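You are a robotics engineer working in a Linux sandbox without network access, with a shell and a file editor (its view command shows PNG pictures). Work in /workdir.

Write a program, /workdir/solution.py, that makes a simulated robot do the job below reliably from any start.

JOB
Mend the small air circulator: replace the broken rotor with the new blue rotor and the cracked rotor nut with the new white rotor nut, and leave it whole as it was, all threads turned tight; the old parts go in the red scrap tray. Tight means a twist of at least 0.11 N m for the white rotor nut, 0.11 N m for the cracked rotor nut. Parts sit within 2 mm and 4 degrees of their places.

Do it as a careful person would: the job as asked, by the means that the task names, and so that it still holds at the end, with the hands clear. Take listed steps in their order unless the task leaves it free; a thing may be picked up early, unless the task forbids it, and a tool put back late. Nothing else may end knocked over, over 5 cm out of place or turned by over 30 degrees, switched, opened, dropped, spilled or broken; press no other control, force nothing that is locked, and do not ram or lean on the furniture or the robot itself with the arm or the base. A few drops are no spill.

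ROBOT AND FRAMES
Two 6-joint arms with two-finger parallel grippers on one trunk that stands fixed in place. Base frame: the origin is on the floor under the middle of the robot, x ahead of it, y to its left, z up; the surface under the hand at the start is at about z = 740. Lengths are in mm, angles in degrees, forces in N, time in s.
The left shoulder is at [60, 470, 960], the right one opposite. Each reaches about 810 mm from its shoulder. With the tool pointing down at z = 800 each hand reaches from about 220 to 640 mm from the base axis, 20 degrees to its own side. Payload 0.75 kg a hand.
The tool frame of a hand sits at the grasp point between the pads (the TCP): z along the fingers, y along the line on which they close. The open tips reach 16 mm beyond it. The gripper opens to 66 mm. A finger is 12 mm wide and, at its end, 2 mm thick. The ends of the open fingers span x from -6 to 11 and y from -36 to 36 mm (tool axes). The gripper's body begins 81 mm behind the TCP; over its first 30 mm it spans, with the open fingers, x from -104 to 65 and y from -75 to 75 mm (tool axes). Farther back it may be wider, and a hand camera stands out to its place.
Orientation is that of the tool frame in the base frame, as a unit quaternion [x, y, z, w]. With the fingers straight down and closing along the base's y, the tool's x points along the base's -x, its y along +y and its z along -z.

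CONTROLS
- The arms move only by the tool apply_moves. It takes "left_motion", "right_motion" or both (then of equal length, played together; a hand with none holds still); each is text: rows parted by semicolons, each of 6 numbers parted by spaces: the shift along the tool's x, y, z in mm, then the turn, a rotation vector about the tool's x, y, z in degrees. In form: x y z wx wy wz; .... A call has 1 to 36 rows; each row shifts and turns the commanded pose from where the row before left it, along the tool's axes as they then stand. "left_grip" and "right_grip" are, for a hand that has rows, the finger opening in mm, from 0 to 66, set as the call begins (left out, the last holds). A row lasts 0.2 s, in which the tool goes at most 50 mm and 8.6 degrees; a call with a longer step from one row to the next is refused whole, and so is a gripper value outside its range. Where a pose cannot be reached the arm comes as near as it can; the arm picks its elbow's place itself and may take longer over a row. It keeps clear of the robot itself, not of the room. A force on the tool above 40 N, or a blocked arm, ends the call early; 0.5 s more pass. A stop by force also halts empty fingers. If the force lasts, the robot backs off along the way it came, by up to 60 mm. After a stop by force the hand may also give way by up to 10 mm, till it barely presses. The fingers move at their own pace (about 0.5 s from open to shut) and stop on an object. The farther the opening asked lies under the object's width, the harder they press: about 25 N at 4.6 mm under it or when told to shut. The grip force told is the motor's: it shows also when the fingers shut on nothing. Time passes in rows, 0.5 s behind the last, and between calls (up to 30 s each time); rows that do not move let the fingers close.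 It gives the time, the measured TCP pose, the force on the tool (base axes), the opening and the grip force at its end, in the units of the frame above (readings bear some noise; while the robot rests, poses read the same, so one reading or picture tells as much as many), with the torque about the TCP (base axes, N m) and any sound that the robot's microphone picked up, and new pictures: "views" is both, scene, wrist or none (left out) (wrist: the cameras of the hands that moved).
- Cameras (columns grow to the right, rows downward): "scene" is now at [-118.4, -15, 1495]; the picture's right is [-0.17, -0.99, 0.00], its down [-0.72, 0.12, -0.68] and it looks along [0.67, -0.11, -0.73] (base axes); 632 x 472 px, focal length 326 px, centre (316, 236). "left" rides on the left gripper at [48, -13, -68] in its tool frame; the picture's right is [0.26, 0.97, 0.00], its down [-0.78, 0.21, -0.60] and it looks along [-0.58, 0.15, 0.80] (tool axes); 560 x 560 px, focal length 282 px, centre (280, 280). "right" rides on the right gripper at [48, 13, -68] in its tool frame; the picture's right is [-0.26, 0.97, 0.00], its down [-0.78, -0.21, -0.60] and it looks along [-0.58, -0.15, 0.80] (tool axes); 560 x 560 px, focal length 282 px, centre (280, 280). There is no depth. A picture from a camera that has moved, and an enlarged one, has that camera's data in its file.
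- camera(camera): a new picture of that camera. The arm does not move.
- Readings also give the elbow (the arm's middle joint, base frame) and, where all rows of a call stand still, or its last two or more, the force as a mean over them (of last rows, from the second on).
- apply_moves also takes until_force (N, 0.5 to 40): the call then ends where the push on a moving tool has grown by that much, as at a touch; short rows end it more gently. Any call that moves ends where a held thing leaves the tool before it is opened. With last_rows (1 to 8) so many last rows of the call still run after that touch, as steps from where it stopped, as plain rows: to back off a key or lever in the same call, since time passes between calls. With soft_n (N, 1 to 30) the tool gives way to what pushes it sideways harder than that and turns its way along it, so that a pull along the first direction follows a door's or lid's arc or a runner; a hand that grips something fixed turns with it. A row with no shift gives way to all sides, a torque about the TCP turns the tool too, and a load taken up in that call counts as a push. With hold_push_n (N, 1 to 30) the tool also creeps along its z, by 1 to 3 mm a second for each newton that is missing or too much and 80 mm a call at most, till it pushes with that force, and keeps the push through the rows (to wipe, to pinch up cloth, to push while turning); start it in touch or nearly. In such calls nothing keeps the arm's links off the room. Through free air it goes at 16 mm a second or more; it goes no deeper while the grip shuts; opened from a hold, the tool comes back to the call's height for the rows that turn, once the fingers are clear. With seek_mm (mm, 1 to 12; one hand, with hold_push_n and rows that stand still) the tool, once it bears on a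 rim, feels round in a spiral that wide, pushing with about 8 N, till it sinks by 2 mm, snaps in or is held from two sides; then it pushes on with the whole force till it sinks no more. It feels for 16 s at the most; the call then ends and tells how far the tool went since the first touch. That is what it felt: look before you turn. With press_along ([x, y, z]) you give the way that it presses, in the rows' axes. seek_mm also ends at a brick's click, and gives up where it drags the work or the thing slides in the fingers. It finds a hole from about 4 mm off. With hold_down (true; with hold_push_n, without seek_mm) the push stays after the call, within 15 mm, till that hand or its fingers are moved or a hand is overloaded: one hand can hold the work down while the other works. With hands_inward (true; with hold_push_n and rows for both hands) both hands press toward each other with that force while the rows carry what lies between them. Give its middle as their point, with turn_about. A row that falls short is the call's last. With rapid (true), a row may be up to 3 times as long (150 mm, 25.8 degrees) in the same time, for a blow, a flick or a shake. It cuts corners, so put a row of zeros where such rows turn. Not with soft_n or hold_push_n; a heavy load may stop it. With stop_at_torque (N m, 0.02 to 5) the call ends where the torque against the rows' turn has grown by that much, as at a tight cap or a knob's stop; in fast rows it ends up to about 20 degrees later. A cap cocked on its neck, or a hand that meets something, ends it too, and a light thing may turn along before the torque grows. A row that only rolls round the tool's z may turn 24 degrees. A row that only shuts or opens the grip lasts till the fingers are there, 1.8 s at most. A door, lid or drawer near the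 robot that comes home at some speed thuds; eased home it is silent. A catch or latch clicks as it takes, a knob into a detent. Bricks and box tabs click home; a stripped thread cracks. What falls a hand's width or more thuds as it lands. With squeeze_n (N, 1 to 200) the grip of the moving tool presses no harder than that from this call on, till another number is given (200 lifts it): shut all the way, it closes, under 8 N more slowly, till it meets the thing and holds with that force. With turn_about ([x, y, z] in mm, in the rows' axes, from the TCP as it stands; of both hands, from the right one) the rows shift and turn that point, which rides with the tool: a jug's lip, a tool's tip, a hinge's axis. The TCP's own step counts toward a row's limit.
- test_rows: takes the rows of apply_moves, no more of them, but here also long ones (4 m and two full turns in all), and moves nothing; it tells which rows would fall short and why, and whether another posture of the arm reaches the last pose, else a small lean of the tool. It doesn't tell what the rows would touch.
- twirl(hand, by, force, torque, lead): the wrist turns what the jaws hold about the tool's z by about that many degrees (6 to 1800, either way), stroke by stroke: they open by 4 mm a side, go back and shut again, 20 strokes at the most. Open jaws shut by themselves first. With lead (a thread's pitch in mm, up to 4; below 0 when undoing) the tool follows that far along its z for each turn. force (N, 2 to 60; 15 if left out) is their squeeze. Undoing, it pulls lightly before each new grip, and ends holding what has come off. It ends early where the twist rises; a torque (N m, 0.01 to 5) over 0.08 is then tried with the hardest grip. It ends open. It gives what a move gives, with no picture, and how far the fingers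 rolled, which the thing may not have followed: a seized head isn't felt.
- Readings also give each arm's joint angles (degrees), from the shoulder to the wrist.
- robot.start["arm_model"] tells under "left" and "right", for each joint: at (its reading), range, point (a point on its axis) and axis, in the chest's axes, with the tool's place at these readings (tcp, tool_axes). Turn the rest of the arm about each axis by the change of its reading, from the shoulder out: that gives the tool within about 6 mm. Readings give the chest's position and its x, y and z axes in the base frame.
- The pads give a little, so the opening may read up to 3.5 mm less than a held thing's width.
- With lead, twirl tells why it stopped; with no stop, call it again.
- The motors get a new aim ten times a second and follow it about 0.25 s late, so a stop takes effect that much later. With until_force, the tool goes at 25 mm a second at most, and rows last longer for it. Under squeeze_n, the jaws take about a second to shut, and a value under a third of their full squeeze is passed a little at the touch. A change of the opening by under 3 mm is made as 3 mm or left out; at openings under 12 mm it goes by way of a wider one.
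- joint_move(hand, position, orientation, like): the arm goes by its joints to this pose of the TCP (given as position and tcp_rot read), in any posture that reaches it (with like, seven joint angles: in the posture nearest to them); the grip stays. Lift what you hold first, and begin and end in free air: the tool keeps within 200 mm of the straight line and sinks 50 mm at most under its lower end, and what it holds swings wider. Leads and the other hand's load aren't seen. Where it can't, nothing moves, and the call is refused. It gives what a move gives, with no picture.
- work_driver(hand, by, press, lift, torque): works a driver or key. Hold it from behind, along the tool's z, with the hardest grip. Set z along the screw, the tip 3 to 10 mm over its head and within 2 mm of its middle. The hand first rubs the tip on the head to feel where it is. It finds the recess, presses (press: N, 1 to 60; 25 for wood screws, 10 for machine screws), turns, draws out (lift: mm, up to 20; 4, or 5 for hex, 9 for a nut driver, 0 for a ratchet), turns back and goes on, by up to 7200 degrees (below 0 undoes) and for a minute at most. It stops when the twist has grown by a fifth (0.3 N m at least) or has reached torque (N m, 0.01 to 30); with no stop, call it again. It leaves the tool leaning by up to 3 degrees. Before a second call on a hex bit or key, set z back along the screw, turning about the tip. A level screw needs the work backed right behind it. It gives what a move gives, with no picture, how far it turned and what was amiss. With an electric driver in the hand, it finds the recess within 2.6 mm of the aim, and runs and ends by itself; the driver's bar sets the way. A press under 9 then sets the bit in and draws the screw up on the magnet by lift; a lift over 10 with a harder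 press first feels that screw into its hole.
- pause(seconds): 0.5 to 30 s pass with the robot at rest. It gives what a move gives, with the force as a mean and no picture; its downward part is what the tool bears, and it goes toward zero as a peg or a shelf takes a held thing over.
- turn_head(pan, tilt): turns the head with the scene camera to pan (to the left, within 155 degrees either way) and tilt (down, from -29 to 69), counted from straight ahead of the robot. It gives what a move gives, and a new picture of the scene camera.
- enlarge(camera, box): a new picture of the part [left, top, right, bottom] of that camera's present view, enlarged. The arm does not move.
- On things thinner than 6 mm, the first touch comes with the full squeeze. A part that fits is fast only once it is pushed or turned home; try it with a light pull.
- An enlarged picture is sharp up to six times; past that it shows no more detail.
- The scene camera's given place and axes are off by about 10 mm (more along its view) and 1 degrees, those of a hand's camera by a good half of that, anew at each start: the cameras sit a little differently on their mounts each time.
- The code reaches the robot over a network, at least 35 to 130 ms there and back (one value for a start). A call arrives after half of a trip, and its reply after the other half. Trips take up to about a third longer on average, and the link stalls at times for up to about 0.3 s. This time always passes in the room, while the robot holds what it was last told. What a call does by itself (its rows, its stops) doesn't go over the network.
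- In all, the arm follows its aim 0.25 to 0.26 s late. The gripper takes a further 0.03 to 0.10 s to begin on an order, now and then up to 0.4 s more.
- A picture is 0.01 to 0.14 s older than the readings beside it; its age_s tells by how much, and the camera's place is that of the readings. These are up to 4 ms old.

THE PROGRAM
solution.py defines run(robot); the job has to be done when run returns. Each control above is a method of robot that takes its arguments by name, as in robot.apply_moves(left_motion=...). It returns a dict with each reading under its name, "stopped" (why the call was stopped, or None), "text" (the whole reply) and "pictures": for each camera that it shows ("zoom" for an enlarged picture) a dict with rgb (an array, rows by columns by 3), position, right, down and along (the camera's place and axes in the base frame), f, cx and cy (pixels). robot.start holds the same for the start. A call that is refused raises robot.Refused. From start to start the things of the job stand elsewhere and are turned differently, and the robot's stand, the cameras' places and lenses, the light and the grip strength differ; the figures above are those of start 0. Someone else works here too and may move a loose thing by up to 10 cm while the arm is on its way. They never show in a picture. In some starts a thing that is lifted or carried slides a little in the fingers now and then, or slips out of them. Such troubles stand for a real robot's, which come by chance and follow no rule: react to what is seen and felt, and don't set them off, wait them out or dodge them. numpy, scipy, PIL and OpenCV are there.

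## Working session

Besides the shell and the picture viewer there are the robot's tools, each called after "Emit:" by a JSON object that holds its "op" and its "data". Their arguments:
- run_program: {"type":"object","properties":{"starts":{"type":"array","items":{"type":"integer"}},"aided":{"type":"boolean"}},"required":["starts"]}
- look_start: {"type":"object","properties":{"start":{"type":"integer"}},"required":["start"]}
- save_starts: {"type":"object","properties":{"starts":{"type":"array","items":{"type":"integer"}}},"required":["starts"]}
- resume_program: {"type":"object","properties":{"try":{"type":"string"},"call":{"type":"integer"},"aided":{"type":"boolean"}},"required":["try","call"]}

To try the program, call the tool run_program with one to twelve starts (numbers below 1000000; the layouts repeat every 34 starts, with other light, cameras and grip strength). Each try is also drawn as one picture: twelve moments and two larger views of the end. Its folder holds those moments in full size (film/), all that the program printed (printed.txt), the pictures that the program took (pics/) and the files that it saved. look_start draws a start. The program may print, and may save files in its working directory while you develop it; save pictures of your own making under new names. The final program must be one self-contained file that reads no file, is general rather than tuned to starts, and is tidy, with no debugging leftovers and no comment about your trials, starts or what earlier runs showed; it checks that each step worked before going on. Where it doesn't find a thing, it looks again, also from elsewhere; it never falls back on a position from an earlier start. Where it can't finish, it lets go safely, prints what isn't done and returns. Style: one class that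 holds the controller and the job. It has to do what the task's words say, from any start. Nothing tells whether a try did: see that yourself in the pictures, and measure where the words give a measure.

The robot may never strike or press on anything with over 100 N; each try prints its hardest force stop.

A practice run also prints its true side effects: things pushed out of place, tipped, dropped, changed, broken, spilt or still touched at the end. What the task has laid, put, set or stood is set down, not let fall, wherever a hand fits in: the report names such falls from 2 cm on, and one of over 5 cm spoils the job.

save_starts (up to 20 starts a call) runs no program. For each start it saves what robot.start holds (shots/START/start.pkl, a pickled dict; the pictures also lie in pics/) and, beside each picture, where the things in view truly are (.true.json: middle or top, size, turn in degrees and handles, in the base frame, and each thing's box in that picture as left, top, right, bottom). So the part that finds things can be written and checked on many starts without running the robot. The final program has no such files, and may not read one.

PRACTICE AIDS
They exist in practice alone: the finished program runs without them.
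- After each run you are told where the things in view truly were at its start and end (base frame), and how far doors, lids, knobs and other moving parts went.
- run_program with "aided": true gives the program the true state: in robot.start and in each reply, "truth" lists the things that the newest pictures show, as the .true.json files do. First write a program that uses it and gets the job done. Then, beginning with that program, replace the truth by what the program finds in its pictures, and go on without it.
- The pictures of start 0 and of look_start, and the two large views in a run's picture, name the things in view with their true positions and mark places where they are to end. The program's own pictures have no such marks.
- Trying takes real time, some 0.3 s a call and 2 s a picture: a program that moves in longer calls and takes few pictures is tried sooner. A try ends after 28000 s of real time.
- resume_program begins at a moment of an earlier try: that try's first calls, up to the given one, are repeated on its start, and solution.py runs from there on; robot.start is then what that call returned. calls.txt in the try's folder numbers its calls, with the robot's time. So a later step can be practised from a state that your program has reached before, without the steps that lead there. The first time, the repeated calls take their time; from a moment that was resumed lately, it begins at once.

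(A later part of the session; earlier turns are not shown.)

```bash
cd /workdir && wc -l src/* && cat src/job.py
```

```text
   241 src/head.py
   695 src/job.py
   324 src/motion.py
   388 src/parts.py
   321 src/vision.py
  1969 total

    # ------------------------------------------------------------------ handling

    def approach(self, arm, part, heading, lean, roll=0):
        """Look at the part from just above, and bring the open fingers round it. Gives their pose there."""
        fitted = part.state == "fitted"
        for _ in range(3):
            place = part.pose[:3, 3]
            pose = self.grip_pose(part, place, heading, lean, roll)
            self.travel(arm, self.raised(arm, pose, pose[2, 3] + HOVER), grip=part.width + 14)
            if fitted and part not in self.pins:
                self.confirm(arm, self.rim)
            if not (part is self.guard and fitted or self.sight(arm, part, 7 if fitted else 30)):
                if part not in self.pins and (part.shaken or not fitted):
                    part.state = "fallen" if fitted or part.refuted else "missing"
                    part.refuted.append(place[:2])
                part.shaken = True
                raise Setback("the %s isn't where it was seen" % part.name)
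            if norm(part.pose[:3, 3] - place) < 10:
                break
        part.refuted.clear()
        pose = self.grip_pose(part, part.pose[:3, 3], heading, lean, roll)
        if part.level < 50 and self.clearance(arm, part, pose) < 2:
            raise Setback("there is no room for the hand at the %s" % part.name)
        self.close_in(arm, part, pose)
        return pose

    def close_in(self, arm, part, pose):
        if not (self.move(arm, pose) and self.centre(arm, self.pinch(part), carry(pose, self.pinch(part)))):
            raise Setback("the fingers met something on the way to the %s" % part.name)

    def seize(self, arm, part, pose):
        """Sink the open fingers to this pose or till they touch, and take the part: so deep, it may slide a little."""
        self.lower(arm, self.pinch(part), carry(pose, self.pinch(part)), 1)
        self.shut_on(arm, part)
        self.take_over(arm, part)

    def shut_on(self, arm, part):
        self.set_grip(arm, 0)
        if abs(arm.gap - part.width) > 3.2:
            self.set_grip(arm, part.width + 14)
            raise Setback("the fingers didn't close on the %s" % part.name)

    def take_over(self, arm, part):
        """Note that the part now rides with the hand, midway between the pads."""
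        part.in_hand = inv(self.tool(arm)) @ part.pose
        part.in_hand[1, 3] -= carry(part.in_hand, (part.grip + 5) * UP)[1]
        arm.held, part.state, part.shaken = part, "held", False

    def pick(self, arm, part, plan):
        height = part.entry + 15 if part.state == "fitted" else 15
        self.seize(arm, part, shifted(self.approach(arm, part, plan.headings[0], plan.lean), -part.room * UP))
        if part is self.guard and part.level > 50 and self.holds_fast(arm, 6):
            self.release(arm, "fitted", part.level)
            for pin in self.pins:
                pin.latched = None
            raise Setback("the guard is still held by a pin")
        self.lift(arm, height)

    def lift(self, arm, height):
        """Lift the part just taken, and draw it out if it lay under the fan's rim."""
        self.rise(arm, height)
        place, fan = arm.held.pose[:3, 3], self.bulk(arm.held)[:len(FAN_BULK)]
        overlap = (fan[:, 2] - norm(fan[:, :2] - place[:2], axis=1)).max() + arm.held.radius + 4
        if overlap > 0 and place[2] < 20:
            self.move(arm, shifted(self.tool(arm), 1.5 * overlap * along(bearing(place[:2] - fan[0, :2]))), free=False)

    def release(self, arm, state, level):
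        part, arm.held = arm.held, None
        pose = self.tool(arm) @ part.in_hand
        part.pose, part.level, part.state = upright(np.r_[pose[:2, 3], level], turn_of(pose)), level, state
        self.set_grip(arm, part.width + 14)
        self.follow_fan()
        self.rise(arm, part.height - part.grip + 10)

    def set_down(self, arm, target, heading):
        part = arm.held
        self.travel(arm, shifted(self.carry_pose(part, target, heading), 30 * UP))
        stands = self.measure_hold(arm) and part not in self.pins
        self.move(arm, shifted(self.carry_pose(part, target, heading), -0.5 * UP), pace=10, free=False)
        self.release(arm, "loose" if stands else "fallen", target[2, 3])

    def land(self, arm, heading, offset=0):
        """Bring the held part over its seat and step it down till it is blocked. Yields its place from the seat's mouth."""
        part = arm.held

        def over(height):
            place = self.seat_of(part) + offset + (part.entry + height) * UP
            return self.carry_pose(part, frame(place, self.fan.pose[:3, :3]), heading)

        self.travel(arm, over(24))
        if not self.measure_hold(arm):
            raise Setback("the %s isn't seen in the fingers" % part.name)
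        if part is self.new_nut:
            self.confirm(arm, self.rim, 8)
        elif part in self.pins:
            self.sight(arm, self.guard, 6)
        self.move(arm, over(12))
        foot, mouth = part.in_hand[:3, 3], self.seat_of(part) + part.entry * UP
        place, lag = carry(self.tool(arm), foot) - mouth, 0
        while lag < (4 if self.now[arm.name + "_wrist_force"][2] > 3.5 else 16) and not self.stop:
            yield place
            skew = turn_of(inv(self.fan.pose) @ self.tool(arm) @ part.in_hand) * (heading is None)
            self.glide(arm, foot, (place - offset) * (place[2] > 0), skew * (place[2] > 0))
            before, place = place, carry(self.tool(arm), foot) - mouth
            lag = max(0, lag + FINE_STEP - (before - place)[2])

    def insert(self, arm, heading):
        """Put the held part into its seat. Where it is blocked, come down anew on the likeliest untried spot."""
        part = arm.held
        spots = np.array([[x, y, 0] for x in range(-12, 13) for y in range(-12, 13)]) / 3
        odds = np.exp(-norm(spots, axis=1) ** 2 / 3.5)
        for _ in range(7):
            for place in self.land(arm, heading, spots[(np.exp(-norm(spots[:, None] - spots, axis=2) ** 4) @ odds).argmax()]):
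                if place[2] < -part.bite - 2.5:
                    break
            depth = -place[2]
            if part is self.new_nut and depth > -1:
                mouth = self.seat_of(part) + part.entry * UP
                depth = mouth[2] - self.lower(arm, part.in_hand[:3, 3], mouth + np.r_[place[:2], -4.5], 4)
            if depth > part.bite or part is self.new_nut and depth > -1 and self.holds_fast(arm):
                return
            odds *= 1 - 0.85 * np.exp(-norm((spots - place)[:, :2], axis=1) ** 4)
        raise Setback("the %s doesn't go into its place" % part.name)

    def pin_depths(self):
        """How deep in their holes the pins that hang in the held guard should be."""
        guard = inv(self.fan.pose) @ self.tool(self.right) @ self.guard.in_hand
        return self.guard.seat[2] + self.guard.entry - carry(guard, LUGS)[:, 2]

    def pin_patches(self):
        """How the pins in the held guard look from the hand: the log of their brightness, on a dark ground."""
        view = self.look(self.right)
        view.pose, view.hidden = inv(self.tool(self.right) @ self.guard.in_hand) @ view.pose, 0 * view.hidden
        patches = [self.level_view(view, lug + 17 * UP, 24, 0.5) for lug in LUGS]
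        return np.array([shown * (colours @ [1, 0, -1.8, 0] > 0.06) * (4 + np.log(colours[..., 0] + 0.05))
                         for colours, shown, _ in patches])

    def pins_enter(self):
        """Step the guard down till both pins are well into their holes. Tells whether they still hang as they did."""
        hanging, checked = None, 1.3
        for _ in self.land(self.right, None):
            depths = self.pin_depths()
            if hanging is None:
                hanging = self.pin_patches()
            elif depths.max() > checked + 0.5:
                patches, checked = self.pin_patches(), depths.max()
                if ((np.abs(patches - hanging) > 0.25).sum((1, 2)) > (patches + hanging > 0).sum((1, 2)) / 3 + 10).any():
                    break
                if depths.min() > 2.8:
                    return True
        return False

    def land_guard(self):
        """Lower the guard onto the fan. A pin left beside its hole would topple, so draw back from any such landing."""
        arm, guard = self.right, self.guard
        for _ in range(8):
            if self.pins_enter():
                foot = guard.in_hand[:3, 3]
                goal = np.r_[carry(self.tool(arm), foot)[:2], self.seat_of(guard)[2] - 2]
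                self.lower(arm, foot, goal, 3)
                if self.pin_depths().min() < guard.entry - 1.5:
                    self.rock(arm, 1.5)
                    self.lower(arm, foot, goal, 4)
                if self.pin_depths().min() > guard.bite:
                    return
        raise Setback("the guard doesn't go into its place")

    def holds_fast(self, arm, force=4):
        """Pull lightly on the held part. Tells whether it stayed; otherwise the hand is a little higher now."""
        foot = arm.held.in_hand[:3, 3]
        low = carry(self.tool(arm), foot)
        for pull in range(0, force + 1, 2):
            self.creep(arm, foot, low + 5 * UP, -pull)
            if carry(self.tool(arm), foot)[2] > low[2] + 2.8:
                return False
        self.relax(arm)
        return True

    def need(self, arm, part, places, leans=range(0, 51, 5)):
        plan = self.plan(arm, part, places, leans)
        if plan is None:
            raise Setback("the %s hand finds no way to hold the %s" % (arm.name, part.name))
        self.park(self.other(arm))
        return plan

    def carry_to(self, arm, part, place):
        """Pick the part up unless it is in the hand. Gives the heading for holding it at the place."""
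        if arm.held is not part:
            plan = self.need(arm, part, [part.pose[:3, 3], place])
            part.lean = plan.lean
            self.pick(arm, part, plan)
        return self.need(arm, part, [place], [part.lean]).headings[0]

    def bring_within_reach(self, arm, part, place, leans):
        """Have a part stand where this arm can pick it up for the place, moving it with either arm if need be."""
        if arm.held is not part and not self.plan(arm, part, [part.pose[:3, 3], place], leans):
            plans = [(plan.lean, k) for k, other in enumerate(self.arms)
                     if (plan := self.plan(other, part, [part.pose[:3, 3]]))]
            if not plans:
                raise Setback("neither hand can get at the %s" % part.name)
            self.set_aside(self.arms[min(plans)[1]], part)
            self.retrieve(part)

    def set_aside(self, arm, part):
        """Set a part down: the guard on its rest, any other where both hands reach it."""
        spot = GUARD_REST if part is self.guard else self.free_spot(arm, part)
        heading = self.carry_to(arm, part, spot)
        if part is self.guard:
            if self.tool(arm)[1, 3] > GUARD_GATE[1]:
                self.travel(arm, self.carry_pose(part, frame(self.fan.pose[:3, 3] + GUARD_GATE), None))
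            self.skim(spot)
        self.set_down(arm, frame(spot), None if part is self.guard else heading)

    def skim(self, place):
        """Beside the fan, carry the guard low: a long fall would throw its loose pins out."""
        arm, guard = self.right, self.guard
        self.rise(arm, GUARD_GATE[2] - carry(self.tool(arm), guard.in_hand[:3, 3])[2])
        self.move(arm, self.carry_pose(guard, frame(np.r_[place[:2], GUARD_GATE[2]]), None))

    # ------------------------------------------------------------------ fallen parts

    def retrieve(self, part):
        """Find a part that is missing. One that has fallen is stood up again; a pin goes back into the guard."""
        if part.state == "missing":
            self.search(part)
        for _ in range(5):
            if part.state == "fallen" and len(part.refuted) < 7 and self.examine(part):
                part.state = self.state_of(part)
                if part.state == "fallen":
                    self.stand_up(part)
        if part.state == "fallen":
            raise Setback("the fallen %s %s" % (part.name, "isn't found" if part.refuted else "doesn't stand up"))

    def state_of(self, part):
        """What has become of a fallen part, by the pose in which it was seen."""
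        place, middle = part.pose[:3, 3], carry(part.pose, part.core * UP)
        if part in (self.old_nut, self.old_rotor) and self.beside_tray(middle) < -0.8 * part.radius and middle[2] < 30:
            return "scrapped"
        if tilt_of(part.pose) > (25 if part.radius < 20 else 3):
            return "fallen"
        if part is self.old_nut and norm((place - self.seat_of(part))[:2]) < 3:
            part.proud = np.clip(place[2] - part.seat[2], 1, THREAD_LENGTH)
            return "fitted"
        stands = abs(place[2] - part.level) < 4 and part not in self.pins
        return "loose" if stands and (part is not self.guard or norm(place - GUARD_REST) < 30) else "fallen"

    def stand_up(self, part):
        """Pick a part up however it lies. Unless it can go to its place so, set it down to be had more easily."""
        arm, part.lean, pose = self.plan_fallen(part)
        self.park(self.other(arm))
        self.travel(arm, pose @ frame(-HOVER * UP), grip=part.width + 14)
        self.close_in(arm, part, pose)
        self.seize(arm, part, pose)
        if part is self.guard and part.in_hand[1, 1] < 0:
            part.in_hand = part.in_hand @ upright(0, 180)
        self.lift(arm, 25)
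        if part in self.pins and arm is self.right and self.plan(arm, part, [self.seat_of(part)], [part.lean]):
            self.insert(arm, self.carry_to(arm, part, self.seat_of(part)))
            self.release(arm, "fitted", part.level)
        elif part.radius > 20:
            self.set_aside(arm, part)
        elif arm is self.left is self.taker(part):
            part.lean, part.in_hand = 0, inv(self.grip_pose(part, 0, 0, 0))
        else:
            part.lean = np.clip(part.lean - np.copysign(80, part.lean) * (part in self.pins), -30, 45)
            part.in_hand = inv(self.grip_pose(self.new_nut, 0, 0, part.lean))
            self.set_aside(arm, part)
            part.state = "fallen"

    def check_pins(self):
        """See whether the guard on its rest has both pins, and put back any that fell out."""
        arm, guard = self.right, self.guard
        for _ in range(5):
            self.travel(arm, self.outlook(arm, guard.pose[:3, 3], 0, 0, 150), grip=66)
            view = self.look(arm)
            for span in (20, 4):
                if not self.locate(view, guard, 30):
                    guard.state = "fallen"
                    raise Setback("the guard isn't seen on its rest")
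                for pin in self.pins:
                    if self.blob_map(view, RED, self.seat_of(pin) + 20 * UP, 8, span, 1)[0].max() > 0.1:
< truncated lines 290-355 >
...d_nut
        self.survey()
        for push in (10, 16, 22) if nut.proud == 0 else ():
            turned = self.wrench(nut, 28, push)
            if turned < 8:
                break
            self.wrench(nut, -turned, 0)
        self.stand_over(nut, -STROKE)
        turns = nut.proud / THREAD_PITCH
        while turns < 2 * THREAD_LENGTH / THREAD_PITCH:
            self.shut_on(arm, nut)
            self.twist(nut, STROKE, 8)
            self.follow_thread(nut, 2 * STROKE)
            turns += STROKE / 180
            if turns > THREAD_LENGTH / THREAD_PITCH + 0.7 and self.comes_off(nut):
                return
            self.swing_back(nut, -STROKE)
        raise Setback("the cracked nut doesn't come off")

    def comes_off(self, nut):
        """Lift the gripped nut a little, and keep it if the fan stays behind."""
        arm, low = self.right, self.tool(self.right)
        self.take_over(arm, nut)
        for _ in range(3):
            self.rise(arm, 9)
            if self.tool(arm)[2, 3] > low[2, 3] + 5 and self.sight(arm, self.rim, 4):
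                nut.lean, nut.in_hand = 0, frame(nut.in_hand[:3, 3], aim(0, 0)[:3, :3])
                self.rise(arm, 12)
                return True
        self.move(arm, low, free=False)
        arm.held, nut.state = None, "fitted"
        return False

    def screw_on(self):
        """Run the white nut down till its twist shows it tight, and find it tight again under a new grip."""
        arm, nut = self.right, self.new_nut
        self.survey()
        self.stand_over(nut, STROKE)
        tight = False
        for _ in range(14):
            self.shut_on(arm, nut)
            if nut.proud - STROKE / 180 * THREAD_PITCH > 0.5:
                self.turn_down(nut, STROKE, -STROKE, 21)
            else:
                was_tight = tight
                end, tight = self.feel_down(nut, 3 if tight else 10)
                if was_tight and tight and STROKE - end < 40:
                    self.let_go(nut)
                    return
            self.swing_back(nut, STROKE)
        raise Setback("the white nut doesn't get tight")

    def turn_down(self, nut, start, end, pace):
        """Turn the nut on with the fan pressed down. Gives its twist beyond the wrist's usual friction."""
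        self.twist(nut, end, 10, pace)
        self.follow_thread(nut, end - start)
        self.twists.append(self.now["right_ft_torque"][2])
        return self.twists[-1] - np.median(self.twists)

    def feel_down(self, nut, step):
        """Make a stroke in short steps till the twist is high, or stays raised as the fan slips.

        Gives the last roll, and whether that happened.
        """
        roll, raised = STROKE, 0
        start = self.tool(self.right)
        while roll - step >= -STROKE and norm((self.tool(self.right) - start)[:2, 3]) < 7:
            twist = self.turn_down(nut, roll, roll - step, 8)
            roll, raised = roll - step, raised + step if twist > TIGHT else 0
            if twist > 1.8 * TIGHT or raised > 22:
                return roll, True
            step = 3.5 if twist > 0.6 * TIGHT else min(2 * step, 10)
        return roll, False

    # ------------------------------------------------------------------ the steps

    def prepare(self):
        for arm in self.arms:
            self.park(arm)
        if not self.right.views:
            self.find_fan()
            self.calibrate(self.right, RIGHT_OUTLOOKS)
            self.park(self.right)
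        if not self.left.views:
            self.calibrate(self.left, LEFT_OUTLOOKS)
        for thing in (self.new_nut, self.new_rotor, self.tray):
            self.search(thing)

    def loosen_pin(self, pin):
        """Draw a pin out of its catch, and leave it standing in the guard's lug to ride along."""
        for _ in range(3 if pin.latched is not False else 0):
            self.pry_pin(pin)
            if not pin.latched:
                pin.latched = False
                return
        if pin.latched:
            raise Setback("the guard pin doesn't come loose")

    def pry_pin(self, pin):
        """Grip the pin with the fingertips on the lug and lean the hand back, so that they lever it out.

        That force stays within the fan, which a pull would tip.
        """
        arm, point, place, heading = self.right, self.pinch(pin), self.seat_of(pin), turn_of(self.fan.pose)
        if self.least_lean(pin, heading) > 3:
            heading += np.copysign(45, self.azimuth(arm, place) - heading)
        self.park(self.left)
        self.approach(arm, pin, heading, self.least_lean(pin, heading))
        self.set_grip(arm, pin.width + 4)
        self.lower(arm, point, np.r_[pin.pose[:2, 3], pin.level + 13], 4)
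        self.shut_on(arm, pin)
        start, pivot, leaned = self.tool(arm), carry(self.tool(arm), point), 0
        for loose in (not pin.latched for _ in range(6)):
            self.lean_over(start, pivot, heading, leaned + np.array([1.3, 2.7, 4]), self.winding(arm, point, 5))
            leaned += 4
            if loose and (leaned > 12 or pin.latched is False):
                break
        low = carry(self.tool(arm), point)
        for pull in (0, 2):
            if not pin.latched and carry(self.tool(arm), point)[2] < low[2] + 0.8:
                self.creep(arm, point, low + 2 * UP, -pull)
        self.lower(arm, point, low + 2.5 * UP, 2)
        self.relax(arm)
        self.set_grip(arm, pin.width + 10)
        if norm(carry(self.tool(arm), point)[:2] - low[:2]) > 2.5:
            self.settle(arm, point, low + 1.5 * UP, 1.5, 3)
        self.rise(arm, 20)

    def lean_over(self, start, pivot, heading, angles, wound):
        """Lean the right hand from its starting pose through these angles, about a pivot."""
        arm = self.right
        path = [self.joints_for(arm, frame(pivot, spin(along(heading - 90) * angle)) @ shifted(start, -pivot))
                for angle in angles]
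        self.follow(arm, [arm.q] + [q for q in path if q is not None], wound=wound)

    def lay_guard_aside(self):
        if self.guard.state == "fitted":
            for pin in self.pins:
                self.loosen_pin(pin)
            self.survey()
            self.set_aside(self.right, self.guard)
        self.retrieve(self.guard)
        self.check_pins()

    def scrap(self, part, offset):
        """Lay an old part in the tray with the left hand, and see that it is there."""
        arm = self.left
        self.retrieve(part)
        if part is self.old_nut and part.state == "fitted":
            self.unscrew()
            self.set_aside(self.right, part)
            self.retrieve(part)
        if part.state != "scrapped":
            self.bring_within_reach(arm, part, carry(self.tray.pose, offset), range(0, 36, 5))
            heading = self.carry_to(arm, part, carry(self.tray.pose, offset))
            self.travel(arm, self.raised(arm, self.carry_pose(part, self.tray.pose @ frame(offset), heading), 150))
            self.find_tray()
            self.set_down(arm, self.tray.pose @ frame(offset), heading)
            part.state = "scrapped"
        self.check_tray([part])

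    def find_tray(self):
        for _ in range(2):
            view = self.overview()
            if self.locate(view, self.tray, 110):
                return view
            self.search(self.tray)
        raise Setback("the scrap tray isn't seen clearly")

    def check_tray(self, parts):
        self.park(self.left)
        view = self.find_tray()
        for part in parts:
            score, places = self.tint_map(view, part, self.tray.pose[:3, 3], 140)
            best = np.unravel_index(score.argmax(), score.shape)
            if score[best] < 0.15 or self.beside_tray(places[best]) > -8:
                part.state = "fallen"
                raise Setback("the %s isn't seen in the tray" % part.name)

    def fit_rotor(self):
        """The rotor in the hand hides the fan, so the fan is measured first."""
        arm, rotor = self.right, self.new_rotor
        self.retrieve(rotor)
        self.bring_within_reach(arm, rotor, self.seat_of(rotor), range(0, 21, 5))
        self.survey()
        heading = self.carry_to(arm, rotor, self.seat_of(rotor))
        self.insert(arm, heading)
        self.move(arm, self.carry_pose(rotor, frame(self.seat_of(rotor)), heading), pace=6, free=False)
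        self.release(arm, "fitted", rotor.seat[2])
        self.check_seat(rotor)

    def check_seat(self, part):
        """Look from above the fan whether the part sits right down in its place."""
        self.survey()
        part.shaken = not self.sight(self.right, part, 4) or norm(part.pose[:3, 3] - self.seat_of(part)) > 3
        if part.shaken:
            raise Setback("the %s isn't seen sitting in its place" % part.name)

    def fit_nut(self):
        if self.new_nut.state != "fitted":
            self.start_nut()
        self.screw_on()
        self.check_seat(self.new_nut)

    def start_nut(self):
        arm, nut = self.right, self.new_nut
        self.retrieve(nut)
        self.bring_within_reach(arm, nut, self.seat_of(nut), range(0, 21, 5))
        heading = self.carry_to(arm, nut, self.seat_of(nut))
        for _ in range(3):
            self.insert(arm, heading)
            foot = nut.in_hand[:3, 3]
            axis = frame(carry(self.tool(arm), foot))
            turned = axis @ upright(0, -30) @ inv(axis) @ self.tool(arm)
            self.move(arm, turned, free=False, wound=self.winding(arm, foot, 6))
            if self.holds_fast(arm):
                nut.proud = THREAD_LENGTH
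                self.release(arm, "fitted", nut.seat[2])
                return
        raise Setback("the white nut doesn't take the thread")

    def fit_guard(self):
        """The guard in the hand hides the fan, so the fan is measured first."""
        arm, guard = self.right, self.guard
        self.lay_guard_aside()
        self.survey()
        self.carry_to(arm, guard, self.seat_of(guard))
        self.skim(self.fan.pose[:3, 3] + GUARD_GATE)
        self.land_guard()
        self.relax(arm)
        self.release(arm, "fitted", guard.seat[2])
        self.check_seat(guard)
        for pin in self.pins:
            if not self.sight(arm, pin, 4):
                self.inspect_pin(pin)

    def fasten_guard(self):
        for _ in range(2):
            for pin in self.pins[::-1]:
                if not pin.latched:
                    self.press_pin(pin)
            self.turn_fan_back()

    def inspect_pin(self, pin):
        """Bring the open right hand over a pin, and measure it where it stands in its lug."""
        arm = self.right
        plan = self.need(arm, pin, [self.seat_of(pin)])
        pose = aim(self.seat_of(pin) + pin.height * UP, plan.headings[0], plan.lean) @ frame(-FINGERTIP)
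        self.travel(arm, self.raised(arm, pose, pose[2, 3] + 14), grip=pin.width + 14)
        self.confirm(arm, pin, 7)

    def press_pin(self, pin):
        """Press the pin with the shut fingertips till its catch is heard, or it bears more than any catch would."""
        arm, top, tip = self.right, self.seat_of(pin) + 24.5 * UP, FINGERTIP
        self.inspect_pin(pin)
        self.set_grip(arm, 0)
        self.settle(arm, tip, pin.pose[:3, 3] + 30 * UP, 1, 5)
        for force in (8, 16, 26):
            if not pin.latched:
                height = self.lower(arm, tip, np.r_[pin.pose[:2, 3], top[2] - 4], force)
                pin.latched = pin.latched or force > 20 and self.now["right_wrist_force"][2] > 15 and height < top[2] + 2
        self.relax(arm)
        self.rise(arm, 20)
        if not pin.latched:
            raise Setback("the guard pin doesn't snap home")

    def check_all(self):
        """Look once more at the closed fan and the tray, and bring the hands clear."""
        for part, offset in self.scrap_places():
            if part.state != "scrapped":
                self.scrap(part, offset)
        self.check_seat(self.guard)
        self.park(self.right)
        self.check_tray([self.old_nut, self.old_rotor])

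    def scrap_places(self):
        return [(self.old_nut, [-75, 0, TRAY_FLOOR]), (self.old_rotor, [30, 0, TRAY_FLOOR])]

    def steps(self):
        return [("finding the fan and the parts", self.prepare),
                ("taking off the guard", self.lay_guard_aside),
                *[("putting the %s in the tray" % part.name, partial(self.scrap, part, offset))
                  for part, offset in self.scrap_places()],
                ("fitting the blue rotor", self.fit_rotor),
                ("screwing the white nut on tight", self.fit_nut),
                ("fitting the guard", self.fit_guard),
                ("pressing the guard pins home", self.fasten_guard),
                ("checking the work", self.check_all)]

    # ------------------------------------------------------------------ the job

    def withdraw(self):
        """Stop pressing and bring both hands clear of the work."""
        for arm in self.arms:
            if self.tool(arm)[2, 3] < 150:
                self.relax(arm)
                if not arm.held and arm.gap > 5:
                    self.set_grip(arm, min(arm.gap + 5, 66))
                self.rise(arm, 40)
        for arm in self.arms:
            self.park(arm)

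    def recover(self):
        """After a setback, draw back, empty the hands and see whether the fan still stands where it did."""
        for arm in self.arms:
            arm.sag, arm.friction = arm.sag * (SAG != 0), FRICTION
        self.withdraw()
        if self.right.views:
            before = self.fan.pose
            if self.locate(self.overview(), self.rim, 110) and norm((self.fan.pose - before)[:2, 3]) < 8:
                self.fan.pose = before
                self.follow_fan()
            for arm in self.arms:
                if arm.held:
                    self.set_aside(arm, arm.held)
            if self.guard.state != "fallen":
                self.survey()

    def attempt(self, name, step):
        for tries in range(8):
            try:
                if tries:
                    self.recover()
                step()
                return True
            except (Setback, ValueError, cv2.error) as setback:
                print("While %s: %s." % (name, setback))
        return False

    def give_up(self):
        """Set down whatever is in the hands, and bring them clear."""
        with suppress(Setback):
            self.withdraw()
        for arm in self.arms:
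            with suppress(Setback):
                if arm.held:
                    self.set_aside(arm, arm.held)
            with suppress(Setback):
                self.park(arm)

    def run(self):
        steps = self.steps()
        for k, (name, step) in enumerate(steps):
            if not self.attempt(name, step):
                self.give_up()
                print("Not done: %s." % "; ".join(name for name, _ in steps[k:]))
                return
        print("The air circulator is mended.")
```

```bash
cd /workdir && sed -n 278,360p src/job.py
```

```text
                if not self.locate(view, guard, 30):
                    guard.state = "fallen"
                    raise Setback("the guard isn't seen on its rest")
                for pin in self.pins:
                    if self.blob_map(view, RED, self.seat_of(pin) + 20 * UP, 8, span, 1)[0].max() > 0.1:
                        pin.state = "fitted"
                    elif pin.state == "fitted":
                        pin.state, pin.pose = "fallen", guard.pose
            if all(pin.state == "fitted" for pin in self.pins):
                return
            self.retrieve(next(pin for pin in self.pins if pin.state != "fitted"))
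        raise Setback("a guard pin doesn't stay in its lug")

    # ------------------------------------------------------------------ turning

    def stand_over(self, part, roll):
        """Bring the open right hand round a part on the fan's axis, as upright as the reach allows."""
        heading = self.azimuth(self.right, part.pose[:3, 3])
        part.lean = self.least_lean(part, heading, 15)
        self.park(self.left)
        self.approach(self.right, part, heading, part.lean, roll)

    def twist(self, part, roll, push=0, pace=21):
        """Roll the right hand to this angle from its arm's bearing, while it pushes down on the part."""
        arm = self.right
        path = np.linspace(arm.q, np.r_[arm.q[:5], -roll], int(abs(roll + arm.q[5]) / pace) + 2)
        self.follow(arm, [arm.q] * (2 if push else 0) + list(path), wound=self.winding(arm, self.pinch(part), push),
                    rapid=True)
        if self.stop and "left the tool" not in self.stop:
            raise Setback("the hand was stopped at the %s" % part.name)

    def let_go(self, part):
        self.relax(self.right)
        self.set_grip(self.right, part.width + 14)

    def wrench(self, part, turn, push):
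        """Turn a part on the fan's axis while pushing down on it. Gives how far the fan turned along."""
        before = turn_of(self.fan.pose)
        self.stand_over(part, -turn / 2)
        self.shut_on(self.right, part)
        self.twist(part, turn / 2, push, pace=4)
        self.let_go(part)
        self.fan.pose = self.fan.pose @ upright(0, turn / 2)
        self.survey()
        return wrapped(turn_of(self.fan.pose) - before)

    def turn_fan_back(self):
        """Turn the closed fan by the guard's hub to how it stood; should the hub slip, bear some of its weight."""
        for pull in (1, 2, 3, 4):
            turn = turn_of(self.fan.pose)
            if abs(turn) > 12:
                self.wrench(self.guard, -turn, -pull)
        if abs(turn_of(self.fan.pose)) > 25:
            raise Setback("the fan doesn't turn back on its board")

    def swing_back(self, nut, roll):
        """Let go of the nut, turn the open hand back and centre it for the next stroke."""
        arm, point = self.right, self.pinch(nut)
        self.let_go(nut)
        self.twist(nut, roll)
        if not self.sight(arm, self.rim, 6):
            self.confirm(arm, self.rim, 24)
        if not self.centre(arm, point, carry(self.grip_pose(nut, nut.pose[:3, 3], 0, nut.lean), point)):
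            raise Setback("the hand doesn't come to rest round the %s" % nut.name)

    def follow_thread(self, nut, turn):
        nut.proud = np.clip(nut.proud + turn / 360 * THREAD_PITCH, 0, THREAD_LENGTH)
        self.follow_fan()

    def unscrew(self):
        arm, nut = self.right, self.old_nut
        self.survey()
        for push in (10, 16, 22) if nut.proud == 0 else ():
            turned = self.wrench(nut, 28, push)
            if turned < 8:
                break
            self.wrench(nut, -turned, 0)
        self.stand_over(nut, -STROKE)
        turns = nut.proud / THREAD_PITCH
        while turns < 2 * THREAD_LENGTH / THREAD_PITCH:
            self.shut_on(arm, nut)
            self.twist(nut, STROKE, 8)
            self.follow_thread(nut, 2 * STROKE)
```

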